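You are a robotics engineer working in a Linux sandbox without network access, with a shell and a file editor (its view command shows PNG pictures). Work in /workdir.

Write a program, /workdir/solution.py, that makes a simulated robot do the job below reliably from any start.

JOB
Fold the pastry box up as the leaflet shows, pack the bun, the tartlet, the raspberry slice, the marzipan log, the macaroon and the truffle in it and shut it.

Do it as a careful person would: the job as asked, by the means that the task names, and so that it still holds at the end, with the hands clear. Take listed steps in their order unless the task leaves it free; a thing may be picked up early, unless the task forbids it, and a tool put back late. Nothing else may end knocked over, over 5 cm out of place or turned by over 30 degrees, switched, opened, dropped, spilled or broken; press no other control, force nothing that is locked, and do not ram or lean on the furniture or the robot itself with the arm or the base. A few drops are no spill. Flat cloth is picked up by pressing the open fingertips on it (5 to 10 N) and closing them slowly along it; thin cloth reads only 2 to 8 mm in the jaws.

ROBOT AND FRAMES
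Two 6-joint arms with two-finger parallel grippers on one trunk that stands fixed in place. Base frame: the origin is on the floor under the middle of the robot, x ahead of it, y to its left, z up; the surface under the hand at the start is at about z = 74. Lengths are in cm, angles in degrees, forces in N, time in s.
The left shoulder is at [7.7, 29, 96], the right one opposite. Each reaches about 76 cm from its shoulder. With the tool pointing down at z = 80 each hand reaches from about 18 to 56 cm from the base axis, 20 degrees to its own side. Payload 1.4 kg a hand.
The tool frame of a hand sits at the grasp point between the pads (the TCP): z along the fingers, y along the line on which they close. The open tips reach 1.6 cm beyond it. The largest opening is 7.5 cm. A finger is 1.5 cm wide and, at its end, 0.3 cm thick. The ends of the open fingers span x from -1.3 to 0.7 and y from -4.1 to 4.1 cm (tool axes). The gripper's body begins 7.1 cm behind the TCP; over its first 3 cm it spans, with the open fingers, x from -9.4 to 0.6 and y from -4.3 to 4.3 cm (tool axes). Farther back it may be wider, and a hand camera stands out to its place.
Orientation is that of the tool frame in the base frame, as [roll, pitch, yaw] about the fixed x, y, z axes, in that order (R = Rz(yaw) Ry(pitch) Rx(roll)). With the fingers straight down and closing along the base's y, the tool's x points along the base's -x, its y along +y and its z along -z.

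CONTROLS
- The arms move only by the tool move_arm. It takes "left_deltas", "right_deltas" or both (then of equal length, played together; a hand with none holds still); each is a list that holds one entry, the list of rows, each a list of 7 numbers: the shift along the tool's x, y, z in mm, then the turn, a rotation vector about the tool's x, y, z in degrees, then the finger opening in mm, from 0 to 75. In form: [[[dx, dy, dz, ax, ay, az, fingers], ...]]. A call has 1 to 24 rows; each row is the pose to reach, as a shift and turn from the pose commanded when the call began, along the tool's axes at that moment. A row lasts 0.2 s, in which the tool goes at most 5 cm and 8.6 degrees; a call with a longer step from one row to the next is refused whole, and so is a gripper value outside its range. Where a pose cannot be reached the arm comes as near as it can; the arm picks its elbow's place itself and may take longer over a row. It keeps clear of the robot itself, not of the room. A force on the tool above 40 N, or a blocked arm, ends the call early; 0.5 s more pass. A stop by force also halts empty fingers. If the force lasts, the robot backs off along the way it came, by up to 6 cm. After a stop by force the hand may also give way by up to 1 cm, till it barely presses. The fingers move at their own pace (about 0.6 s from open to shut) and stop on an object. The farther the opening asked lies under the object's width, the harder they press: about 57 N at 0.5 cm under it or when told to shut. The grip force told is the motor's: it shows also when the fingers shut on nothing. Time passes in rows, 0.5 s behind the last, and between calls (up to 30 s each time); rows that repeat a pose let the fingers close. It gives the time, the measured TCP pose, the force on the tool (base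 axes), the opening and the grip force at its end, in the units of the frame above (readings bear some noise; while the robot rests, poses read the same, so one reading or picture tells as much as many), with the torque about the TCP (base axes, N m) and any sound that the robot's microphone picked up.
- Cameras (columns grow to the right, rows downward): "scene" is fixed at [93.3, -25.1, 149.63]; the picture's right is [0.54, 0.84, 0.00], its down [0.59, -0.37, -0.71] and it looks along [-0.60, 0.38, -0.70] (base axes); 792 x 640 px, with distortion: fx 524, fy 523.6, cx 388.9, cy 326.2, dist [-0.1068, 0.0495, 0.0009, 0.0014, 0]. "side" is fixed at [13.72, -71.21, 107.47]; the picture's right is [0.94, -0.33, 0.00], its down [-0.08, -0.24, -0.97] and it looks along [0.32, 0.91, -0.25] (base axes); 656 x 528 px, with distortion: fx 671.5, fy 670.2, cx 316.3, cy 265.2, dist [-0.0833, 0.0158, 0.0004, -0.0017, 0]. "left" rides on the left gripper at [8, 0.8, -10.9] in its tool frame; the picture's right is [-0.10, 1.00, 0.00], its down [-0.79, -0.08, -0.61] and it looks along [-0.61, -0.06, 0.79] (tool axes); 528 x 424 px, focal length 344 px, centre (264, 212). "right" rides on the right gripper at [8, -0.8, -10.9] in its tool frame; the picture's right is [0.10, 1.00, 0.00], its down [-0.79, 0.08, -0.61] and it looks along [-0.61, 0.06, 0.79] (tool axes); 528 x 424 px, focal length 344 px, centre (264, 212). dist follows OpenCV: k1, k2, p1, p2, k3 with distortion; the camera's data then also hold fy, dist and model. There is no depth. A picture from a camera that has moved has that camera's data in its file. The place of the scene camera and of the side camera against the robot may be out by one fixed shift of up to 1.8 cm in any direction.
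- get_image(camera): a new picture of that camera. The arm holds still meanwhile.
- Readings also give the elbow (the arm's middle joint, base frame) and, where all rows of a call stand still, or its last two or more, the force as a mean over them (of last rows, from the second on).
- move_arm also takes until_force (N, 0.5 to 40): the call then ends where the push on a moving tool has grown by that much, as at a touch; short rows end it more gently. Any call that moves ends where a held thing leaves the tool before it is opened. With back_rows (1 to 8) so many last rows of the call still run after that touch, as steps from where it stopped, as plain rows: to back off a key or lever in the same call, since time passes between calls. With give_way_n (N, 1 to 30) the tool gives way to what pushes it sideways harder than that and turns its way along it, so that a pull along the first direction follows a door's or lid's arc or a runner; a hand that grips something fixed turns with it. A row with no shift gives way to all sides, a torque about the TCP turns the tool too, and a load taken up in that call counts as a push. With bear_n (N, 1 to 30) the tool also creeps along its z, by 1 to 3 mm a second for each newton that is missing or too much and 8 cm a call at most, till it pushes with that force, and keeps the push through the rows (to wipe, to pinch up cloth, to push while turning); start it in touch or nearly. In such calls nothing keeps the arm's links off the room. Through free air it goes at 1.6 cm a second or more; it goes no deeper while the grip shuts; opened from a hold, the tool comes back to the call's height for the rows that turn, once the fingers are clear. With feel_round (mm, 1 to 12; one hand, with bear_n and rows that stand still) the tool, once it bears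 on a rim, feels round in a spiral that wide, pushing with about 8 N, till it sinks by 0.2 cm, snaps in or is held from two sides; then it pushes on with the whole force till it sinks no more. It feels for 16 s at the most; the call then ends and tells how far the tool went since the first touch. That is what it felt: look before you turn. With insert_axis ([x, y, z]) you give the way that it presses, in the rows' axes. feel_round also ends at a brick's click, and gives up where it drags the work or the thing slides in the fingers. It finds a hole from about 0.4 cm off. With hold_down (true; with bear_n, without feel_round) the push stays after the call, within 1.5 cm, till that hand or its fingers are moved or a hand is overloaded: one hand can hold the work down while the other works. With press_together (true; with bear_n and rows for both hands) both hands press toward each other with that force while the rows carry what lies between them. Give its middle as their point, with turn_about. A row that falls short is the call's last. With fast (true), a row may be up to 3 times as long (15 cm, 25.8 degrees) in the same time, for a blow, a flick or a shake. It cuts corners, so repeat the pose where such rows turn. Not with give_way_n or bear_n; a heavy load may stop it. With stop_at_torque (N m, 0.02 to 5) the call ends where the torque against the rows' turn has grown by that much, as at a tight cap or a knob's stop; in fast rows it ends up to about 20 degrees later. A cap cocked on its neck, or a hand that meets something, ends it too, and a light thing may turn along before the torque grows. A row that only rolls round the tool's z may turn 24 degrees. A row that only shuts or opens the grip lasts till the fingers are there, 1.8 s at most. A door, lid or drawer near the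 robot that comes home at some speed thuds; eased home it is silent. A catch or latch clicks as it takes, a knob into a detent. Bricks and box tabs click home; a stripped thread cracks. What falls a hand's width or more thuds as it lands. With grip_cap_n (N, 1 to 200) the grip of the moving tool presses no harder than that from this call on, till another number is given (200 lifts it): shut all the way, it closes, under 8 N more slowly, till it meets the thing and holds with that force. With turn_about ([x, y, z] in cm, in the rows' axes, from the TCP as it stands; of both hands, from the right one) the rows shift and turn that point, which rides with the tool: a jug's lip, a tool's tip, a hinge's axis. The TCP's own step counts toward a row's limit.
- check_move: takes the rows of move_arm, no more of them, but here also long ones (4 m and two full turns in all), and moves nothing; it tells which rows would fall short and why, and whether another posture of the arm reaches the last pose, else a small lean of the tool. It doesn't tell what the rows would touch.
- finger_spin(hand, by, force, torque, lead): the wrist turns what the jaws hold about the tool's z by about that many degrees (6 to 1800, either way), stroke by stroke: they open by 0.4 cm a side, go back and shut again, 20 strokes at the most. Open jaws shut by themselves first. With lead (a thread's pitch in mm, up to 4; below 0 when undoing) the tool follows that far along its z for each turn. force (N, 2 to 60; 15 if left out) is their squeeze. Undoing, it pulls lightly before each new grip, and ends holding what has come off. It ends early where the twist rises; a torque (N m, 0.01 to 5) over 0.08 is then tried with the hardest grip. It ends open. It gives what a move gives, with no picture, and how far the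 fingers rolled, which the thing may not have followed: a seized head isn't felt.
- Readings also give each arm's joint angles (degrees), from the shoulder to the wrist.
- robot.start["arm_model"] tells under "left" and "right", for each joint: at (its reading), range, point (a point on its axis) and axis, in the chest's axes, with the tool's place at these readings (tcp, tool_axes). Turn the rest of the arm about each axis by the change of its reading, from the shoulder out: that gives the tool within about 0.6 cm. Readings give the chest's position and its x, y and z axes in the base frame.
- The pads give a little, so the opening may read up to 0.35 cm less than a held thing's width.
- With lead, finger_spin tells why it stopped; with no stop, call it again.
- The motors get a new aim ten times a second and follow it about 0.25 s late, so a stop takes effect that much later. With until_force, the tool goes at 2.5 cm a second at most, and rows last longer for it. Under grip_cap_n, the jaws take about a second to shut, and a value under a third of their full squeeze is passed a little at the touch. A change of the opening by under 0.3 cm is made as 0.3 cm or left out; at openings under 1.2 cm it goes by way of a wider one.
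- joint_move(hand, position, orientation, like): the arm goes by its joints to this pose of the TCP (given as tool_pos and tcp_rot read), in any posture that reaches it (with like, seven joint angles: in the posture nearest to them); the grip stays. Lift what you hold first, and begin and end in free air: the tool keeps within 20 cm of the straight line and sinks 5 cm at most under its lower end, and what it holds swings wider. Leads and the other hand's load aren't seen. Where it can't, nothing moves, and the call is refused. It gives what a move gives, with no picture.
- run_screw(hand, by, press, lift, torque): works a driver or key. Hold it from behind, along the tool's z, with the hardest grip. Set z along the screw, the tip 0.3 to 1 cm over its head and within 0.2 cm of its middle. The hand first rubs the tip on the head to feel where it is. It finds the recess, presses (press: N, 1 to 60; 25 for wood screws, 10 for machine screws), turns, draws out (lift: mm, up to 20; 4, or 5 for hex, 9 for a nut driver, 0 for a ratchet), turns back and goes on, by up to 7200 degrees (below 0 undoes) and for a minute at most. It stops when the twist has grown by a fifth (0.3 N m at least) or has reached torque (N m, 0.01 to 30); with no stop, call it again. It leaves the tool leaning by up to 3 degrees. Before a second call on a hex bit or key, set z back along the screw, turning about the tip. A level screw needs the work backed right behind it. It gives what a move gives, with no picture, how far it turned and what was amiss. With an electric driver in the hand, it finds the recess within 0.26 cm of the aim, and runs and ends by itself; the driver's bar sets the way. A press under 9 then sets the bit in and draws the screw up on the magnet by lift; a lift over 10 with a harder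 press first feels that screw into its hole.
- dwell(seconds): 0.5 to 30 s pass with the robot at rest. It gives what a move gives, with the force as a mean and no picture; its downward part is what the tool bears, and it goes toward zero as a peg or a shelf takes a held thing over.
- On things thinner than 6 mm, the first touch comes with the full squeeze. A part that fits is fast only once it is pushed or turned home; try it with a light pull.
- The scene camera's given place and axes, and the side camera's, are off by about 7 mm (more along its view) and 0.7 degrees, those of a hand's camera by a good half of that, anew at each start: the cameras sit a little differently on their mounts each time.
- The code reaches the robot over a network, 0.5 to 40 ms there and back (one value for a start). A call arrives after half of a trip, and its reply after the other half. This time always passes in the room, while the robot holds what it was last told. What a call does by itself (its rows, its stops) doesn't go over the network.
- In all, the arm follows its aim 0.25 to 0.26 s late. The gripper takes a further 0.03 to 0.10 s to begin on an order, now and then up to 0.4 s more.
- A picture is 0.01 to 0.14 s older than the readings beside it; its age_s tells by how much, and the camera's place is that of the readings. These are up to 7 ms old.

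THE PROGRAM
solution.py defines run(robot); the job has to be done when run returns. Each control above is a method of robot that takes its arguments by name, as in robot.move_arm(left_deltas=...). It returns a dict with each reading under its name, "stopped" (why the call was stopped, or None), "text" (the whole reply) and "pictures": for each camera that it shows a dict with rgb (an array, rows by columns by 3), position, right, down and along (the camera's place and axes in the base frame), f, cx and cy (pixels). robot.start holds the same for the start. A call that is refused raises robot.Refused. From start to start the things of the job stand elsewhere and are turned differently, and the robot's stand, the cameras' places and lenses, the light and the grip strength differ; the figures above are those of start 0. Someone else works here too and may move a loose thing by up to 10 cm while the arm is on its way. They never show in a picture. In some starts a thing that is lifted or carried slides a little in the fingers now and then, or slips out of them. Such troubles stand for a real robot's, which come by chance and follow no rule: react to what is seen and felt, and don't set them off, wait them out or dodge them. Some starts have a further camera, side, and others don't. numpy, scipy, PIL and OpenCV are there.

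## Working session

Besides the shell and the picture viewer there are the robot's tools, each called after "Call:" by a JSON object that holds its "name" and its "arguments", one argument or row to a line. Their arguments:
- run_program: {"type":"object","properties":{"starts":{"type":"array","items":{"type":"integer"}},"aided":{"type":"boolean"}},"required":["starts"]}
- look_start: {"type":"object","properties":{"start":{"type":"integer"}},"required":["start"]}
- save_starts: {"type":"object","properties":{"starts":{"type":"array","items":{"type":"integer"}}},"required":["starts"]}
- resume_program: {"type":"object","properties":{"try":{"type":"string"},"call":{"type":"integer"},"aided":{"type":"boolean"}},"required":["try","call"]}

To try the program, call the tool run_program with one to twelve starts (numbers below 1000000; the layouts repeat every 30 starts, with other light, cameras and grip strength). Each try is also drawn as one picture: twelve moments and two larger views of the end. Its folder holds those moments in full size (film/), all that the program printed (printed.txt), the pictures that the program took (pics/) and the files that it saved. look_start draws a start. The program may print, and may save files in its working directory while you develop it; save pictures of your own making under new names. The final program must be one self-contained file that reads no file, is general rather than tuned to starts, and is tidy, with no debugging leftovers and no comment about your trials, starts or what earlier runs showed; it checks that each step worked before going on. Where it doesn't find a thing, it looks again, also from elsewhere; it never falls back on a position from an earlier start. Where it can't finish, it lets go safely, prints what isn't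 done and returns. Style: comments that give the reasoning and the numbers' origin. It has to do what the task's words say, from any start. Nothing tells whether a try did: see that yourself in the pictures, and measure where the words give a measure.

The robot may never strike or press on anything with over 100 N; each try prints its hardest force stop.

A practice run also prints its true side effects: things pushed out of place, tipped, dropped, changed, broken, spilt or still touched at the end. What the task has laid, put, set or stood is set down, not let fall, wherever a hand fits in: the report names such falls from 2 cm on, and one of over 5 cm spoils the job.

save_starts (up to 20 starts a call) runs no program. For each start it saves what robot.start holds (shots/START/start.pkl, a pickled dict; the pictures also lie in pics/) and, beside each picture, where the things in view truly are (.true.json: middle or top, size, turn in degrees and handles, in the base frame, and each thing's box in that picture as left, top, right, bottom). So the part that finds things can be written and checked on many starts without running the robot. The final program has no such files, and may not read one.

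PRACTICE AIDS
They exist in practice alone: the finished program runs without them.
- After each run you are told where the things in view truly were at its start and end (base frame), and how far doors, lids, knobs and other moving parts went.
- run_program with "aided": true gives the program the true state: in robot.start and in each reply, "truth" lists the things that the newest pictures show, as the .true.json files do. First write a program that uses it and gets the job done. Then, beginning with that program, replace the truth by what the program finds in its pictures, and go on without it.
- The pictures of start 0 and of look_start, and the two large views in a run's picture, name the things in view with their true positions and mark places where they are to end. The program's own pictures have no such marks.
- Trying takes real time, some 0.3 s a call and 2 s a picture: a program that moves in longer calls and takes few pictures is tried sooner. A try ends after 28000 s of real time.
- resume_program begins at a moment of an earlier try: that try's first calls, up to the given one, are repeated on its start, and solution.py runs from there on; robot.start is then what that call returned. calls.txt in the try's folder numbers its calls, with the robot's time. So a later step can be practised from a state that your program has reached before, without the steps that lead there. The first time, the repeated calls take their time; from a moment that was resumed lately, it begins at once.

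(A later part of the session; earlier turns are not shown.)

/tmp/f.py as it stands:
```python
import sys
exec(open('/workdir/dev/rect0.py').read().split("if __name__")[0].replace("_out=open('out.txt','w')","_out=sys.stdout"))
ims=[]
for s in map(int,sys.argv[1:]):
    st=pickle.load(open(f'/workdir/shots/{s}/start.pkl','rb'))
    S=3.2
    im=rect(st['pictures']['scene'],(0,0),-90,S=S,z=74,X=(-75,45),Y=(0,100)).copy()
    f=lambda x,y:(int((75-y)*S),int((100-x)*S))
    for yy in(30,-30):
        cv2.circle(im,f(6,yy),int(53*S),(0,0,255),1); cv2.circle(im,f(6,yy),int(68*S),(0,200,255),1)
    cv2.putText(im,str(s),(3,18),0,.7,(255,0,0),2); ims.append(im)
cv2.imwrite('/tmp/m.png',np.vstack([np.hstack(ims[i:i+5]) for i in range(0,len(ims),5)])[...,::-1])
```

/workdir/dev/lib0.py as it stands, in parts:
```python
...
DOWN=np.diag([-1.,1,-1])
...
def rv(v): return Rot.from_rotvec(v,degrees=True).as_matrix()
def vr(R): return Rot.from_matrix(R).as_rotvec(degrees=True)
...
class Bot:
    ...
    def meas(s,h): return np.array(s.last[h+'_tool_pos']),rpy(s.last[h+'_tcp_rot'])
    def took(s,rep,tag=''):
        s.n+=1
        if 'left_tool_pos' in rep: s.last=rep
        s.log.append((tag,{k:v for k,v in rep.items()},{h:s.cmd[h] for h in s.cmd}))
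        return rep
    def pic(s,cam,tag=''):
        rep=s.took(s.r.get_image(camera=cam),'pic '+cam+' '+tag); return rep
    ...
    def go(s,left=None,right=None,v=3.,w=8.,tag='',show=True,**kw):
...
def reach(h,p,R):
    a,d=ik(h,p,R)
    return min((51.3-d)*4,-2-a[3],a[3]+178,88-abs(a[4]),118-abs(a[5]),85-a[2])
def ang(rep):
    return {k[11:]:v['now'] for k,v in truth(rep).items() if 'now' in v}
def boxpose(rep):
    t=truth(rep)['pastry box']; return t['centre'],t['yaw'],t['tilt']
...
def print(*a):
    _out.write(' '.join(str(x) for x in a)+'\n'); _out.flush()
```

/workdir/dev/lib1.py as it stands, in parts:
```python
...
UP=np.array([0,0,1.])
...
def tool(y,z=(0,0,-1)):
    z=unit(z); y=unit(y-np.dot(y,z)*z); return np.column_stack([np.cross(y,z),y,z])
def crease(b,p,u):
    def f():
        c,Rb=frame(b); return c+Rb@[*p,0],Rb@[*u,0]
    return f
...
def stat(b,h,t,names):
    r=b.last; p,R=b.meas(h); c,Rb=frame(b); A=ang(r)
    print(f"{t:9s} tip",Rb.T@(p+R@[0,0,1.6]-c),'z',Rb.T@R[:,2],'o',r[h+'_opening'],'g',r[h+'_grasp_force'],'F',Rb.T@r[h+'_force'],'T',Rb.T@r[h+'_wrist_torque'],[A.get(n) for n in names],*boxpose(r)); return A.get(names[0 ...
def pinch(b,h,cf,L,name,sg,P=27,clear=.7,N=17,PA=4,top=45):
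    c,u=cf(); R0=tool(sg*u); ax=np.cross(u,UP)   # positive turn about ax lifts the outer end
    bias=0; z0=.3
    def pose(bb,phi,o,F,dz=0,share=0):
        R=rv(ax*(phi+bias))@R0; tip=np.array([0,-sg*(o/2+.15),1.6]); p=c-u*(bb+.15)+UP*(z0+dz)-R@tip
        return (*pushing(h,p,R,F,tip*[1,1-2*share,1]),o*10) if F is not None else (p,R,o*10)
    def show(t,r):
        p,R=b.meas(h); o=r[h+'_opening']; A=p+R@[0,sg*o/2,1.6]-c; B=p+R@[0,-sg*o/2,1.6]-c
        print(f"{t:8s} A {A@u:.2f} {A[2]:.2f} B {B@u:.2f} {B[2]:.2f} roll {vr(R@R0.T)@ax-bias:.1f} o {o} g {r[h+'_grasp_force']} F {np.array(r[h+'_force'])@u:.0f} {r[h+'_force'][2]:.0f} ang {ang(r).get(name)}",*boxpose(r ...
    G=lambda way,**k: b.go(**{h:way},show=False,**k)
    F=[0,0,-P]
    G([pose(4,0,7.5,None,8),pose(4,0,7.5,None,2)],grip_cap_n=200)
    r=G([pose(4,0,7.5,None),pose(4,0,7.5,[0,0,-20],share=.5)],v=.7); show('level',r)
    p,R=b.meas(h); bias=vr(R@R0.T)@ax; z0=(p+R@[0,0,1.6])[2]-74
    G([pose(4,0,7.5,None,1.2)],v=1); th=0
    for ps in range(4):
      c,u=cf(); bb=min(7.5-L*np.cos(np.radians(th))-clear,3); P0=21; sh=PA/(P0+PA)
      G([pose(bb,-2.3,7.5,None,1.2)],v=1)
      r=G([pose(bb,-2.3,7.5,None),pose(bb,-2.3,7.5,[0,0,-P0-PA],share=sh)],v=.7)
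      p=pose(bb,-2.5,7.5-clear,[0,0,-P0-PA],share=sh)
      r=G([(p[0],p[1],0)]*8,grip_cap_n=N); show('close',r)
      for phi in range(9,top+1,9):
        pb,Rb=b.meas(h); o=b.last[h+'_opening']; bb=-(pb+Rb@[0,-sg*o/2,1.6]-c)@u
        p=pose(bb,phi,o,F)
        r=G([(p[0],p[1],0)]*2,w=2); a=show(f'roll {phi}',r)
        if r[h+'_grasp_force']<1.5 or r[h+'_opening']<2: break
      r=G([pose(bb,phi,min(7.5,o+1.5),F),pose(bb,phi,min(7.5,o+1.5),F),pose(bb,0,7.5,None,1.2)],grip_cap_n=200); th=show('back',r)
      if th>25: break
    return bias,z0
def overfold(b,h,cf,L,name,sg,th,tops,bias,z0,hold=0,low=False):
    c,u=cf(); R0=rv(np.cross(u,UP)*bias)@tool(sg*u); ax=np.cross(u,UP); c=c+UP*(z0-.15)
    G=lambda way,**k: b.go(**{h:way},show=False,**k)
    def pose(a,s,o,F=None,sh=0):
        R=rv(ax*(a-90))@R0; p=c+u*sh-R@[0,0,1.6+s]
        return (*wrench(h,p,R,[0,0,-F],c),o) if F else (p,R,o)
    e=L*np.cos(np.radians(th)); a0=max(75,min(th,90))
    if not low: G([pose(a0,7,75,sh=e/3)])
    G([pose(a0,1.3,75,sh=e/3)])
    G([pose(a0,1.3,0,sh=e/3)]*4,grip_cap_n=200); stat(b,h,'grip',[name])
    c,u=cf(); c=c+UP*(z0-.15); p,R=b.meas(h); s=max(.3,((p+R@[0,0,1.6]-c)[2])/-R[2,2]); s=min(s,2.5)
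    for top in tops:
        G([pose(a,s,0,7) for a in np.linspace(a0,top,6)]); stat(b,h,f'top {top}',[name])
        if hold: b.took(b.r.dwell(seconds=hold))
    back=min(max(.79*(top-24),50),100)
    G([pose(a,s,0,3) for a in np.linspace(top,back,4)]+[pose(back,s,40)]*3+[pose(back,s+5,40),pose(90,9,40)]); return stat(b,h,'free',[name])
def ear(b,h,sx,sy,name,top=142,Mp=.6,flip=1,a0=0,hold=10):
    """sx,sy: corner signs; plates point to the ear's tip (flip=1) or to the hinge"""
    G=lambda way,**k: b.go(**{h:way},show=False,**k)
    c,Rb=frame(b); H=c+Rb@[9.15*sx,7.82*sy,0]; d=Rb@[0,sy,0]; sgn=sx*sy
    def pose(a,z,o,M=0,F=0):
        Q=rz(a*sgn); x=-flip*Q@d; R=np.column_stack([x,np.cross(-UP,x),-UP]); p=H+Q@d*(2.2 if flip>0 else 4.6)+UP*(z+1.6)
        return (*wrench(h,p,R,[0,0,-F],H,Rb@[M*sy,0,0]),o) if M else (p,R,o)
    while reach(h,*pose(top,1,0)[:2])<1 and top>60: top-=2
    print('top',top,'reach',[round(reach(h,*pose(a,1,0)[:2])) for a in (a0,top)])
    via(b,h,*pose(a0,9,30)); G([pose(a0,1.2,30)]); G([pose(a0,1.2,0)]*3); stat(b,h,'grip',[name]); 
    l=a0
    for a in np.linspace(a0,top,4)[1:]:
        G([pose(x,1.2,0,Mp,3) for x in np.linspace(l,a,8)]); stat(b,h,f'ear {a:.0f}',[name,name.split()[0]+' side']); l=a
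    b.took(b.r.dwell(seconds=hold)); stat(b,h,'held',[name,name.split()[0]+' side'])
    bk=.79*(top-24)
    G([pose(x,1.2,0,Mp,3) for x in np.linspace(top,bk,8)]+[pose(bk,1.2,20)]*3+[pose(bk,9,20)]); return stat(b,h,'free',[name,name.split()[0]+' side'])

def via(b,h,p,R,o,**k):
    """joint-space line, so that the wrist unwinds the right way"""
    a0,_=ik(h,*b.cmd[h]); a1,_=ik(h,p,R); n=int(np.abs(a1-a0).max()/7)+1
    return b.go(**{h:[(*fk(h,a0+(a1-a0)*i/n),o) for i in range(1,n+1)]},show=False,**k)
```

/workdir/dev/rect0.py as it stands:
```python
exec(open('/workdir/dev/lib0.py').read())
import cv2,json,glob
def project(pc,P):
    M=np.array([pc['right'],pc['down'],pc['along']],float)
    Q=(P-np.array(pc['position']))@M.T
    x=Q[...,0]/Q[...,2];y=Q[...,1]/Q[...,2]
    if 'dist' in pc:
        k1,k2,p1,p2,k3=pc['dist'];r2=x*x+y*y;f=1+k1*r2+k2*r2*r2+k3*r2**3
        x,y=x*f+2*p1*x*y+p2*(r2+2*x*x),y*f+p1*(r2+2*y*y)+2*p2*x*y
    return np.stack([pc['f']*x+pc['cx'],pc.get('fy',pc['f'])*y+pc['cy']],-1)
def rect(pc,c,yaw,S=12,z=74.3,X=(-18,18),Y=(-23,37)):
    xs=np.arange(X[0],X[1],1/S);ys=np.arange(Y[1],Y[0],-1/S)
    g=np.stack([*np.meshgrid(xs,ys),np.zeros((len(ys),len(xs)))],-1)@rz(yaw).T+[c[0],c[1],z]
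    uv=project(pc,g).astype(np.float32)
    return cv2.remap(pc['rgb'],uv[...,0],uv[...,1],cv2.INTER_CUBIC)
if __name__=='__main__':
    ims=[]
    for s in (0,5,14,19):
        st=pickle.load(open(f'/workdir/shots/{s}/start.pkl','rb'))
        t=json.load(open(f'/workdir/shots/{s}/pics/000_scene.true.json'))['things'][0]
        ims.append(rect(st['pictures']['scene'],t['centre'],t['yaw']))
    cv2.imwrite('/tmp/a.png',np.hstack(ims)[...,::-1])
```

Call:
{"name": "run_program", "arguments": {
  "starts": [10],
  "aided": true
}}

```text
start 10: the program ran to its end; ended at 182 s after 79 calls; force stops 0; side effects: none; picture: runs/017_start10/film.png
truly, at the start (base frame, cm): pastry box middle [41.6, 25.3, 74.1], turned -88.0 degrees; bun middle [31.9, -11.0, 75.8], turned 112.0 degrees; pastry box inside top [41.8, 25.3, 74.3], turned -88.0 degrees; tartlet middle [28.4, -2.1, 75.6], turned 112.0 degrees; raspberry slice middle [39.8, -7.9, 75.7], turned 112.0 degrees; marzipan log middle [36.3, 1.1, 75.9], turned 112.0 degrees; macaroon middle [47.7, -4.7, 75.9], turned 112.0 degrees; truffle middle [44.2, 4.2, 75.9], turned 112.0 degrees; pastry box front wall middle [31.0, 25.0, 74.1], turned to -0.0 degrees (shut 90.0, open 0.0); pastry box wall top middle [28.3, 24.9, 74.1], turned to -0.0 degrees (shut 90.0, open 0.0); pastry box inner wall middle [25.6, 24.8, 74.1], turned to 0.0 degrees (shut 90.0, open 0.0); pastry box right front ear middle [31.2, 13.4, 74.1], turned to -0.0 degrees (shut 90.0, open 0.0); pastry box right side middle [41.9, 13.7, 74.1], turned to 0.0 degrees (shut 90.0, open 0.0); pastry box left front ear middle [30.5, 36.5, 74.1], turned to -0.0 degrees (shut 90.0, open 0.0); pastry box left side middle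 [41.3, 36.8, 74.1], turned to 0.0 degrees (shut 90.0, open 0.0); pastry box back wall middle [52.2, 25.6, 74.1], turned to -0.0 degrees (shut 90.0, open 0.0)
truly, at the end (base frame, cm): pastry box middle [44.5, 22.2, 74.2], turned -99.0 degrees; bun middle [31.8, -11.1, 75.8], turned 111.0 degrees; pastry box inside top [44.7, 22.2, 74.3], turned -99.0 degrees; tartlet middle [28.4, -2.2, 75.6], turned 111.0 degrees; raspberry slice middle [39.8, -8.1, 75.7], turned 111.0 degrees; marzipan log middle [36.3, 0.9, 75.9], turned 111.0 degrees; macaroon middle [47.7, -5.0, 75.9], turned 111.0 degrees; truffle middle [44.2, 4.0, 75.9], turned 111.0 degrees; pastry box right front ear middle [35.1, 17.0, 76.8], turned to 76.6 degrees (shut 90.0, open 0.0); pastry box front wall middle [34.0, 23.8, 74.2], turned to 0.8 degrees (shut 90.0, open 0.0); pastry box wall top middle [31.3, 24.2, 74.2], turned to 0.2 degrees (shut 90.0, open 0.0); pastry box right side middle [43.1, 12.9, 76.6], turned to 83.9 degrees (shut 90.0, open 0.0); pastry box inner wall middle [28.7, 24.6, 74.3], turned to -0.0 degrees (shut 90.0, open 0.0); pastry box left front ear middle [36.7, 30.2, 76.9], turned to 69.1 degrees (shut 90.0, open 0.0); pastry box left side middle [45.9, 31.6, 76.5], turned to 81.6 degrees (shut 90.0, open 0.0); pastry box right back ear middle [53.5, 11.3, 76.5], turned to -0.9 degrees (shut 90.0, open 0.0)
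truly, parts that move: pastry box front wall turns from 90 (shut) to 0 (open) degrees: -0 at the start, -0 to 4.9 on the way, 0.8 at the end; pastry box wall top turns from 90 (shut) to 0 (open) degrees: -0 at the start, -0 to 0.2 on the way, 0.2 at the end; pastry box inner wall turns from 90 (shut) to 0 (open) degrees: 0 at the start, 0 to 0 on the way, -0 at the end; pastry box right front ear turns from 90 (shut) to 0 (open) degrees: -0 at the start, -8.9 to 129.5 on the way, 76.6 at the end; pastry box right side turns from 90 (shut) to 0 (open) degrees: 0 at the start, -0.1 to 140.4 on the way, 83.9 at the end; pastry box left front ear turns from 90 (shut) to 0 (open) degrees: -0 at the start, -9.2 to 117.6 on the way, 69.1 at the end; pastry box left side turns from 90 (shut) to 0 (open) degrees: 0 at the start, 0 to 140.5 on the way, 81.6 at the end; pastry box back wall turns from 90 (shut) to 0 (open) degrees: -0 at the start, -0.8 to 0.2 on the way, 0.1 at the end
```

```bash
cd /workdir; cut -c1-200 runs/017_start10/out.txt
```

```text
level    A 3.36 0.17 B -4.11 0.33 roll -1.2 o 7.48 g 0.1 F 1 18 ang 0.0 41.6 25.3 -88.0
close    A 4.54 -0.15 B -1.66 0.30 roll -3.0 o 6.21 g 12.7 F 1 25 ang 0.2 41.6 25.3 -88.0
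roll 9   A 4.48 0.96 B -1.61 0.18 roll 8.5 o 6.14 g 8.2 F 2 27 ang 15.4 41.6 25.3 -88.0
roll 18  A 4.16 1.74 B -1.63 0.09 roll 17.1 o 6.02 g 10.8 F 0 25 ang 26.8 41.6 25.3 -88.0
roll 27  A 2.43 1.71 B -1.36 0.01 roll 25.4 o 4.15 g 0.1 F -0 24 ang 7.4 41.6 25.3 -88.0
back     A 5.81 0.85 B -1.69 0.99 roll 0.2 o 7.5 g 0.1 F -1 1 ang 7.4 41.6 25.4 -88.0
close    A 4.48 -0.14 B -1.66 0.33 roll -3.1 o 6.15 g 9.6 F 0 26 ang 7.4 41.6 25.4 -88.0
roll 9   A 4.40 0.95 B -1.60 0.18 roll 8.5 o 6.05 g 13.1 F 1 27 ang 22.8 41.6 25.4 -88.0
roll 18  A 4.03 1.68 B -1.55 0.09 roll 17.1 o 5.8 g 8.4 F 1 26 ang 34.0 41.6 25.4 -88.0
roll 27  A 3.62 2.11 B -0.59 0.01 roll 27.7 o 4.71 g 6.5 F 1 22 ang 40.7 41.7 25.2 -88.0
roll 36  A 3.35 2.45 B -0.30 -0.01 roll 35.2 o 4.4 g 11.5 F 3 24 ang 46.2 41.7 25.1 -88.0
roll 45  A 2.97 2.89 B -0.26 -0.10 roll 43.9 o 4.4 g 10.2 F 3 26 ang 54.8 41.7 25.1 -88.0
back     A 7.30 1.20 B -0.20 1.32 roll 0.3 o 7.5 g 0.1 F -2 0 ang 21.5 41.7 25.1 -88.0
close    A 4.23 -0.14 B -1.64 0.28 roll -2.9 o 5.88 g 13.1 F 1 24 ang 21.7 41.7 25.1 -88.0
roll 9   A 4.06 0.90 B -1.58 0.16 roll 8.7 o 5.68 g 10.8 F -0 26 ang 37.5 41.7 25.1 -88.0
roll 18  A 3.67 1.58 B -1.24 0.09 roll 18.1 o 5.13 g 8.7 F -0 24 ang 49.4 41.7 25.1 -88.0
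roll 27  A 3.41 1.90 B -0.52 -0.02 roll 27.3 o 4.37 g 5.0 F 1 25 ang 54.8 41.8 24.9 -88.0
roll 36  A 3.10 2.24 B -0.33 -0.06 roll 35.1 o 4.13 g 14.6 F 3 25 ang 61.2 41.8 24.8 -88.0
roll 45  A 2.68 2.70 B -0.32 -0.06 roll 43.7 o 4.08 g 11.4 F 3 26 ang 70.2 41.8 24.8 -88.0
back     A 7.21 0.96 B -0.29 1.10 roll 0.2 o 7.5 g 0.1 F -1 -2 ang 33.3 41.8 24.8 -88.0
grip      tip [-9.71 -0.78  3.19] z [ 0.32  0.03 -0.95] o 0.2 g 56.1 F [ 0.03 -2.    7.3 ] T [-0.32 -0.2  -0.05] [74.1] [42.2, 25.3, 74.2] -88.0 1
top 142   tip [-7.23 -1.07  1.8 ] z [-0.76 -0.01 -0.65] o 0.22 g 56.1 F [-4.97 -4.83  9.7 ] T [-0.05 -0.4  -0.16] [139.8] [42.3, 25.2, 74.1] -88.0 0
free      tip [-9.33 -1.38  8.72] z [ 0.02 -0.01 -1.  ] o 4.01 g 0.0 F [ 0.5   0.08 -1.3 ] T [0.04 0.08 0.04] [83.1] [42.4, 25.3, 74.1] -88.0 0
level    A 3.38 0.31 B -4.08 0.21 roll 0.7 o 7.46 g 0.0 F -2 19 ang -0.1 42.4 25.3 -88.0
close    A 4.80 0.06 B -1.27 0.16 roll -1.6 o 6.07 g 13.5 F -1 24 ang 0.2 42.5 24.8 -88.0
roll 9   A 4.60 1.02 B -1.36 0.15 roll 7.6 o 6.02 g 10.7 F 2 25 ang 12.1 42.5 24.8 -88.0
roll 18  A 4.26 1.87 B -1.39 0.15 roll 16.2 o 5.9 g 12.7 F 2 26 ang 23.2 42.5 24.8 -88.0
roll 27  A 3.90 2.69 B -0.57 0.34 roll 27.0 o 5.05 g 7.7 F 3 23 ang 32.8 42.5 24.8 -88.0
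roll 36  A 3.65 3.03 B 0.13 0.45 roll 35.5 o 4.37 g 14.5 F 3 26 ang 37.5 42.5 24.8 -88.0
roll 45  A 3.22 3.56 B 0.12 0.53 roll 43.6 o 4.33 g 12.4 F 2 28 ang 45.6 42.5 24.8 -88.0
back     A 7.41 1.19 B -0.05 1.06 roll 0.3 o 7.46 g 0.0 F -4 2 ang 16.0 42.5 24.8 -88.0
close    A 4.59 0.06 B -1.26 0.16 roll -1.7 o 5.85 g 15.2 F -1 25 ang 15.9 42.5 24.3 -88.0
roll 9   A 4.32 1.07 B -1.32 0.19 roll 8.2 o 5.71 g 15.7 F 3 27 ang 29.3 42.5 24.3 -88.0
roll 18  A 3.93 1.85 B -1.25 0.19 roll 17.1 o 5.44 g 9.5 F 2 26 ang 40.6 42.5 24.3 -88.0
roll 27  A 3.65 2.52 B -0.45 0.34 roll 27.3 o 4.64 g 8.1 F 3 26 ang 49.4 42.5 24.3 -88.0
roll 36  A 3.40 2.89 B -0.06 0.38 roll 35.3 o 4.28 g 16.1 F 2 26 ang 54.5 42.6 24.3 -88.0
roll 45  A 2.96 3.46 B -0.08 0.46 roll 43.8 o 4.27 g 14.3 F 2 28 ang 63.0 42.6 24.3 -88.0
back     A 7.29 1.49 B -0.21 1.32 roll 0.6 o 7.5 g 0.1 F -3 0 ang 28.5 42.6 24.4 -88.0
grip      tip [10.2  -0.79  3.71] z [-0.3   0.02 -0.96] o 0.24 g 56.2 F [-1.35 -1.45  7.1 ] T [ 0.09  0.31 -0.01] [68.1] [42.5, 25.1, 74.1] -88.0 0
top 142   tip [ 6.08 -0.17  3.18] z [ 0.79  0.04 -0.61] o 0.2 g 55.5 F [-2.29 -4.96 15.7 ] T [0.1  0.27 0.23] [138.9] [42.7, 24.8, 74.1] -89.0 0
free      tip [ 7.57 -0.93  8.85] z [ 0.02 -0.   -1.  ] o 4.0 g 0.0 F [ 1.7  5.7 -1.2] T [ 0.04 -0.05 -0.05] [83.7] [42.6, 23.8, 74.1] -90.0 0
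top 122 reach [45, 1]
grip      tip [ -8.96 -12.33   1.3 ] z [ 0.01  0.01 -1.  ] o 0.2 g 55.7 F [ 0.5 -0.   1.4] T [-0.02 -0.02  0.07] [0.1] [42.6, 24.0, 74.2] -90.0 0
ear 41    tip [ -6.1  -11.7    1.35] z [-0.   -0.01 -1.  ] o 0.2 g 55.5 F [ 0.2 -0.   5.5] T [ 0.25  0.12 -0.13] [38.3, 90.7] [42.8, 24.2, 74.2] -89.0 0
ear 81    tip [-4.62 -9.    1.31] z [-0.   -0.02 -1.  ] o 0.2 g 56.1 F [ 0.49 -3.12  5.6 ] T [ 0.07  0.25 -0.17] [78.6, 89.8] [42.8, 24.3, 74.4] -88.0 2
ear 122   tip [-4.9  -6.    1.26] z [-0.01 -0.03 -1.  ] o 0.2 g 56.1 F [0.14 4.5  3.3 ] T [-0.45  0.25 -0.15] [117.6, 89.8] [42.6, 24.5, 74.5] -87.0 3
held      tip [-4.92 -5.94  1.24] z [-0.01 -0.03 -1.  ] o 0.2 g 55.9 F [-1.    1.95  4.9 ] T [-0.37  0.2  -0.13] [117.6, 89.9] [42.5, 24.5, 74.5] -87.0 2
free      tip [-4.62 -8.72  8.78] z [-0.   -0.01 -1.  ] o 2.01 g 0.0 F [ 0.13  3.3  -1.8 ] T [0.1  0.02 0.06] [69.3, 81.6] [42.6, 24.5, 74.1] -86.0 0
top 142 reach [56, 7]
grip      tip [  8.62 -12.42   1.4 ] z [-0. -0. -1.] o 0.2 g 56.2 F [-0.4  -1.38  1.  ] T [-0.01  0.05 -0.02] [0.0] [42.5, 24.0, 74.2] -86.0 0
ear 47    tip [  5.33 -11.09   1.38] z [ 0.   -0.01 -1.  ] o 0.2 g 55.7 F [-1.16 -3.63  5.5 ] T [ 0.12 -0.15  0.07] [46.6, 86.9] [42.6, 24.0, 74.3] -86.0 1
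ear 95    tip [ 4.33 -7.77  1.36] z [ 0.01 -0.01 -1.  ] o 0.2 g 56.3 F [-0.81 -4.06  5.9 ] T [-0.07 -0.18  0.12] [94.4, 86.0] [42.6, 24.0, 74.6] -87.0 3
ear 142   tip [ 5.23 -5.52  1.32] z [ 0.01 -0.02 -1.  ] o 0.2 g 55.7 F [-0.45 -4.    5.9 ] T [-0.17 -0.17  0.1 ] [129.5, 86.1] [44.4, 22.2, 74.8] -98.0 5
held      tip [ 5.33 -5.5   1.33] z [ 0.01 -0.02 -1.  ] o 0.2 g 55.9 F [-0.45 -0.98  4.8 ] T [-0.17 -0.25  0.07] [129.4, 86.1] [44.5, 22.2, 74.8] -99.0 5
free      tip [ 4.08 -8.84  8.69] z [ 0.   -0.01 -1.  ] o 2.01 g 0.0 F [-0.39  0.55 -3.2 ] T [ 0.06 -0.   -0.05] [76.6, 83.9] [44.5, 22.2, 74.2] -99.0 0
```

```bash
cd /workdir
sed -i 's/open(f.\/workdir\/shots/open(f'"'"'\/workdir\/shots/' /tmp/f.py; cp /tmp/f.py dev/top.py; python dev/top.py 15 16 17 18 19 20 21 22 23 24 25 26 27 28 29
```

```text
(no output)
```

View /tmp/m.png

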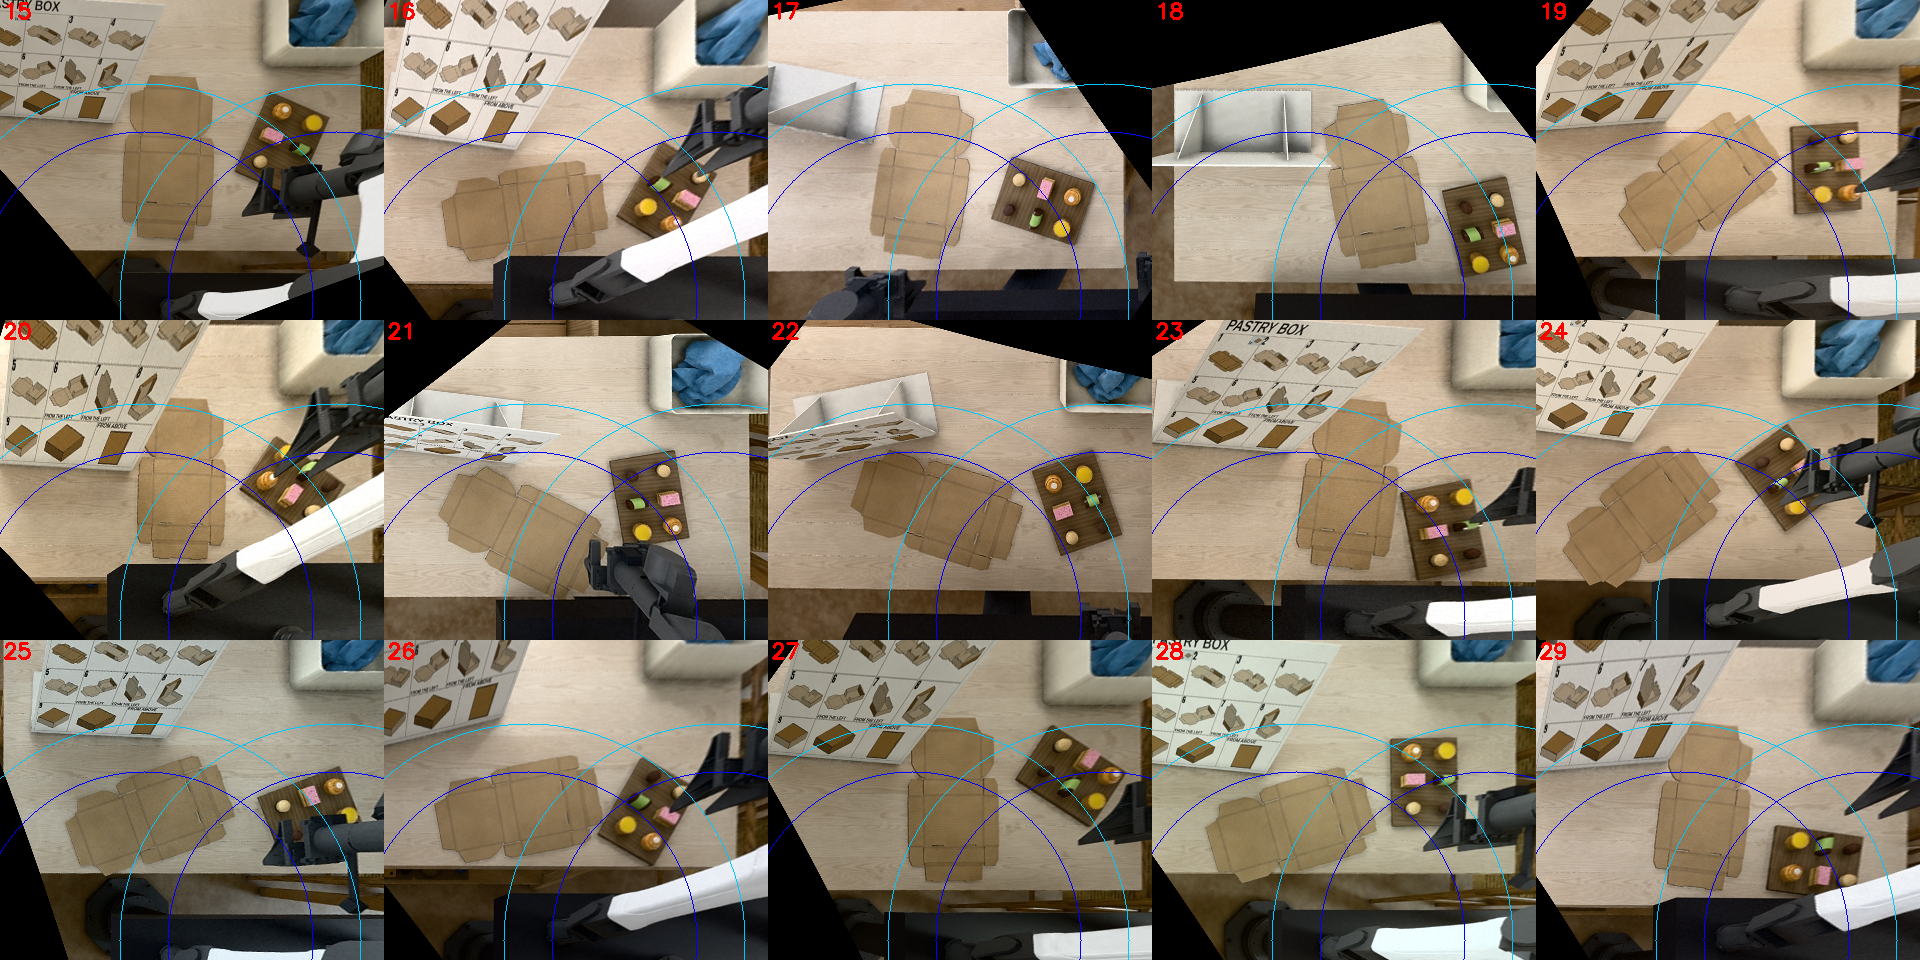

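```bash
cd /workdir; python - <<'E'
s=open('/workdir/dev/lib1.py').read()
s=s.replace("""    G([pose(4,0,7.5,None,8),pose(4,0,7.5,None,2)],grip_cap_n=200)
    r=G([pose(4,0,7.5,None),pose(4,0,7.5,[0,0,-20],share=.5)],v=.7); show('level',r)
    p,R=b.meas(h); bias=vr(R@R0.T)@ax; z0=(p+R@[0,0,1.6])[2]-74
    G([pose(4,0,7.5,None,1.2)],v=1); th=0
    for ps in range(4):""","""    th=0
    if lev is None:
      via(b,h,*pose(4,0,7.5,None,9),grip_cap_n=200); G([pose(4,0,7.5,None,2)])
      r=G([pose(4,0,7.5,None),pose(4,0,7.5,[0,0,-20],share=.5)],v=.7); show('level',r)
      p,R=b.meas(h); bias=vr(R@R0.T)@ax; z0=(p+R@[0,0,1.6])[2]-74
      G([pose(4,0,7.5,None,1.2)],v=1)
    else:
      bias,z0=lev; via(b,h,*pose(7.5-L-clear,0,7.5,None,9),grip_cap_n=200)
    for ps in range(passes):""")
s=s.replace("PA=4,top=45):","PA=4,top=45,lev=None,passes=4,goal=25,names=()):")
s=s.replace("""      for phi in range(9,top+1,9):""","""      for phi in ((9,17) if th<4 and lev is None else range(15,top+1,15)):""")
s=s.replace("""        r=G([(p[0],p[1],0)]*2,w=2); a=show(f'roll {phi}',r)
        if r[h+'_grasp_force']<1.5 or r[h+'_opening']<2: break
""","""        r=G([(p[0],p[1],0)]*2,w=2.5); a=show(f'roll {phi}',r)
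        if r[h+'_grasp_force']<1.5 or r[h+'_opening']<2: break
      else: r=b.took(b.r.dwell(seconds=6)); show('held',r)
""")
s=s.replace("if th>25: break","if th>goal: break")
s=s.replace("ang {ang(r).get(name)}\",*boxpose(r)[0][:2],boxpose(r)[1]); return ang(r).get(name,-9)","ang {[ang(r).get(n) for n in (name,*names)]}\",*boxpose(r)[0][:2],boxpose(r)[1]); return ang(r).get(name,-9)+(ang(r).get('inner wall',0) if name=='wall top' else 0)")
s=s.replace("return bias,z0\ndef overfold","return bias,z0,th\ndef overfold")
s=s.replace("back=min(max(.79*(top-24),50),100)","back=min(max(.62*(top-6),50),100)").replace("bk=.79*(top-24)","bk=.62*(top-6)")
s=s.replace("hold=0,low=False):","hold=0,low=False,names=()):").replace("stat(b,h,'grip',[name])\n    c,u","stat(b,h,'grip',[name,*names])\n    c,u").replace("stat(b,h,f'top {top}',[name])","stat(b,h,f'top {top}',[name,*names])").replace("return stat(b,h,'free',[name])","return stat(b,h,'free',[name,*names])")
s=s.replace("for a in np.linspace(a0,top,4)[1:]:","for a in (top/2,top):").replace("np.linspace(l,a,8)","np.linspace(l,a,12)")
s+='''
def flap(b,h,p,u,L,name,top=141,names=()):
    cf=crease(b,p,u); c,uu=cf(); ax=np.cross(uu,UP)
    def score(sg): return min(reach(h,c+uu*e+UP*2,rv(ax*a)@tool(sg*uu)) for a,e in((0,2),(45,0),(-15,2),(52,-2)))
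    sg=max((1,-1),key=score); print('==',name,'sg',sg,score(1),score(-1),'call',b.n)
    bias,z0,th=pinch(b,h,cf,L,name,sg,N=14,clear=.9,names=names)
    overfold(b,h,cf,L,name,sg,th,[top],bias,z0,low=True,hold=8,names=names); return sg,bias,z0
def anyear(b,h,sx,sy):
    name=('left' if sx<0 else 'right')+(' front' if sy<0 else ' back')+' ear'; print('==',name,'call',b.n)
    ear(b,h,sx,sy,name,flip=-sx,hold=8)
'''
open('/workdir/dev/lib1.py','w').write(s)
E
cat > dev/e9.py <<'E'
def main(robot,b):
    h='left'
    b.go(right=[([25,-35,100],DOWN,75)],show=False)
    print(flap(b,h,(0,-12.96),(0,-1),5.3,'wall top',150,['inner wall'])); b.pic(h)
    flap(b,h,(0,28.3),(0,1),4.1,'lid flap'); b.pic(h)
    flap(b,h,(-8.65,20),(-1,0),3.95,'left lid wing'); b.pic(h)
    flap(b,h,(8.65,20),(1,0),3.95,'right lid wing'); b.pic(h)
    flap(b,h,(-9.15,0),(-1,0),4.8,'left side'); b.pic(h)
    flap(b,h,(9.15,0),(1,0),4.8,'right side'); b.pic(h)
    for sx,sy in((1,1),(-1,1),(-1,-1),(1,-1)): anyear(b,h,sx,sy); b.pic(h)
    b.pic('side'); b.pic('scene')
E
cat dev/lib0.py dev/lib1.py dev/e9.py > solution.py
```

```text
(no output)
```

Call:
{"name": "run_program", "arguments": {
  "starts": [16],
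  "aided": true
}}

```text
start 16: the program ran to its end; ended at 532 s after 232 calls; force stops 4, the hardest at 44 N; side effects: none; picture: runs/018_start16/film.png
truly, at the start (base frame, cm): pastry box middle [35.6, 22.9, 74.1], turned 8.0 degrees; bun middle [30.2, -14.2, 75.8], turned 59.0 degrees; pastry box inside top [35.5, 23.1, 74.3], turned 8.0 degrees; tartlet middle [35.1, -6.0, 75.6], turned 59.0 degrees; raspberry slice middle [37.5, -18.6, 75.7], turned 59.0 degrees; marzipan log middle [42.4, -10.3, 75.9], turned 59.0 degrees; macaroon middle [44.8, -22.9, 75.9], turned 59.0 degrees; truffle middle [49.7, -14.7, 75.9], turned 59.0 degrees; pastry box front wall middle [37.1, 12.4, 74.1], turned to -0.0 degrees (shut 90.0, open 0.0); pastry box left front ear middle [25.6, 10.6, 74.1], turned to -0.0 degrees (shut 90.0, open 0.0); pastry box wall top middle [37.4, 9.7, 74.1], turned to -0.0 degrees (shut 90.0, open 0.0); pastry box inner wall middle [37.8, 7.0, 74.1], turned to -0.0 degrees (shut 90.0, open 0.0); pastry box left side middle [24.1, 21.3, 74.1], turned to 0.0 degrees (shut 90.0, open 0.0); pastry box right front ear middle [48.5, 13.9, 74.1], turned to -0.0 degrees (shut 90.0, open 0.0); pastry box right side middle [47.0, 24.5, 74.1], turned to 0.0 degrees (shut 90.0, open 0.0); pastry box back wall middle [34.1, 33.4, 74.1], turned to -0.0 degrees (shut 90.0, open 0.0)
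truly, at the end (base frame, cm): pastry box middle [33.1, 19.3, 74.1], turned 8.0 degrees; bun middle [30.2, -14.4, 75.8], turned 60.0 degrees; pastry box inside top [33.1, 19.5, 74.3], turned 8.0 degrees; tartlet middle [35.1, -6.2, 75.6], turned 60.0 degrees; raspberry slice middle [37.5, -18.7, 75.7], turned 60.0 degrees; marzipan log middle [42.4, -10.5, 75.9], turned 60.0 degrees; macaroon middle [44.9, -23.0, 75.9], turned 60.0 degrees; truffle middle [49.7, -14.8, 75.9], turned 60.0 degrees; pastry box right front ear middle [44.5, 10.0, 76.4], turned to -0.9 degrees (shut 90.0, open 0.0); pastry box front wall middle [34.5, 8.9, 74.2], turned to 0.0 degrees (shut 90.0, open 0.0); pastry box wall top middle [34.9, 6.1, 74.2], turned to -0.1 degrees (shut 90.0, open 0.0); pastry box right side middle [43.0, 20.7, 76.4], turned to 69.3 degrees (shut 90.0, open 0.0); pastry box inner wall middle [35.2, 3.5, 74.1], turned to 0.1 degrees (shut 90.0, open 0.0); pastry box left front ear middle [23.1, 7.2, 74.2], turned to 0.3 degrees (shut 90.0, open 0.0); pastry box left side middle [21.6, 17.8, 74.2], turned to 0.2 degrees (shut 90.0, open 0.0); pastry box right back ear middle [41.7, 31.1, 76.4], turned to -1.4 degrees (shut 90.0, open 0.0)
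truly, parts that move: pastry box front wall turns from 90 (shut) to 0 (open) degrees: -0 at the start, -0.1 to 0.4 on the way, 0 at the end; pastry box left front ear turns from 90 (shut) to 0 (open) degrees: -0 at the start, -0 to 0.5 on the way, 0.3 at the end; pastry box wall top turns from 90 (shut) to 0 (open) degrees: -0 at the start, -0.1 to 14.1 on the way, -0.1 at the end; pastry box inner wall turns from 90 (shut) to 0 (open) degrees: -0 at the start, -0.5 to 13.8 on the way, 0.1 at the end; pastry box left side turns from 90 (shut) to 0 (open) degrees: 0 at the start, -0.2 to 0.2 on the way, 0.2 at the end; pastry box right front ear turns from 90 (shut) to 0 (open) degrees: -0 at the start, -8.3 to 0.3 on the way, -0.9 at the end; pastry box right side turns from 90 (shut) to 0 (open) degrees: 0 at the start, -0.2 to 140.1 on the way, 69.3 at the end; pastry box back wall turns from 90 (shut) to 0 (open) degrees: -0 at the start, -0.2 to 0.2 on the way, 0 at the end
```

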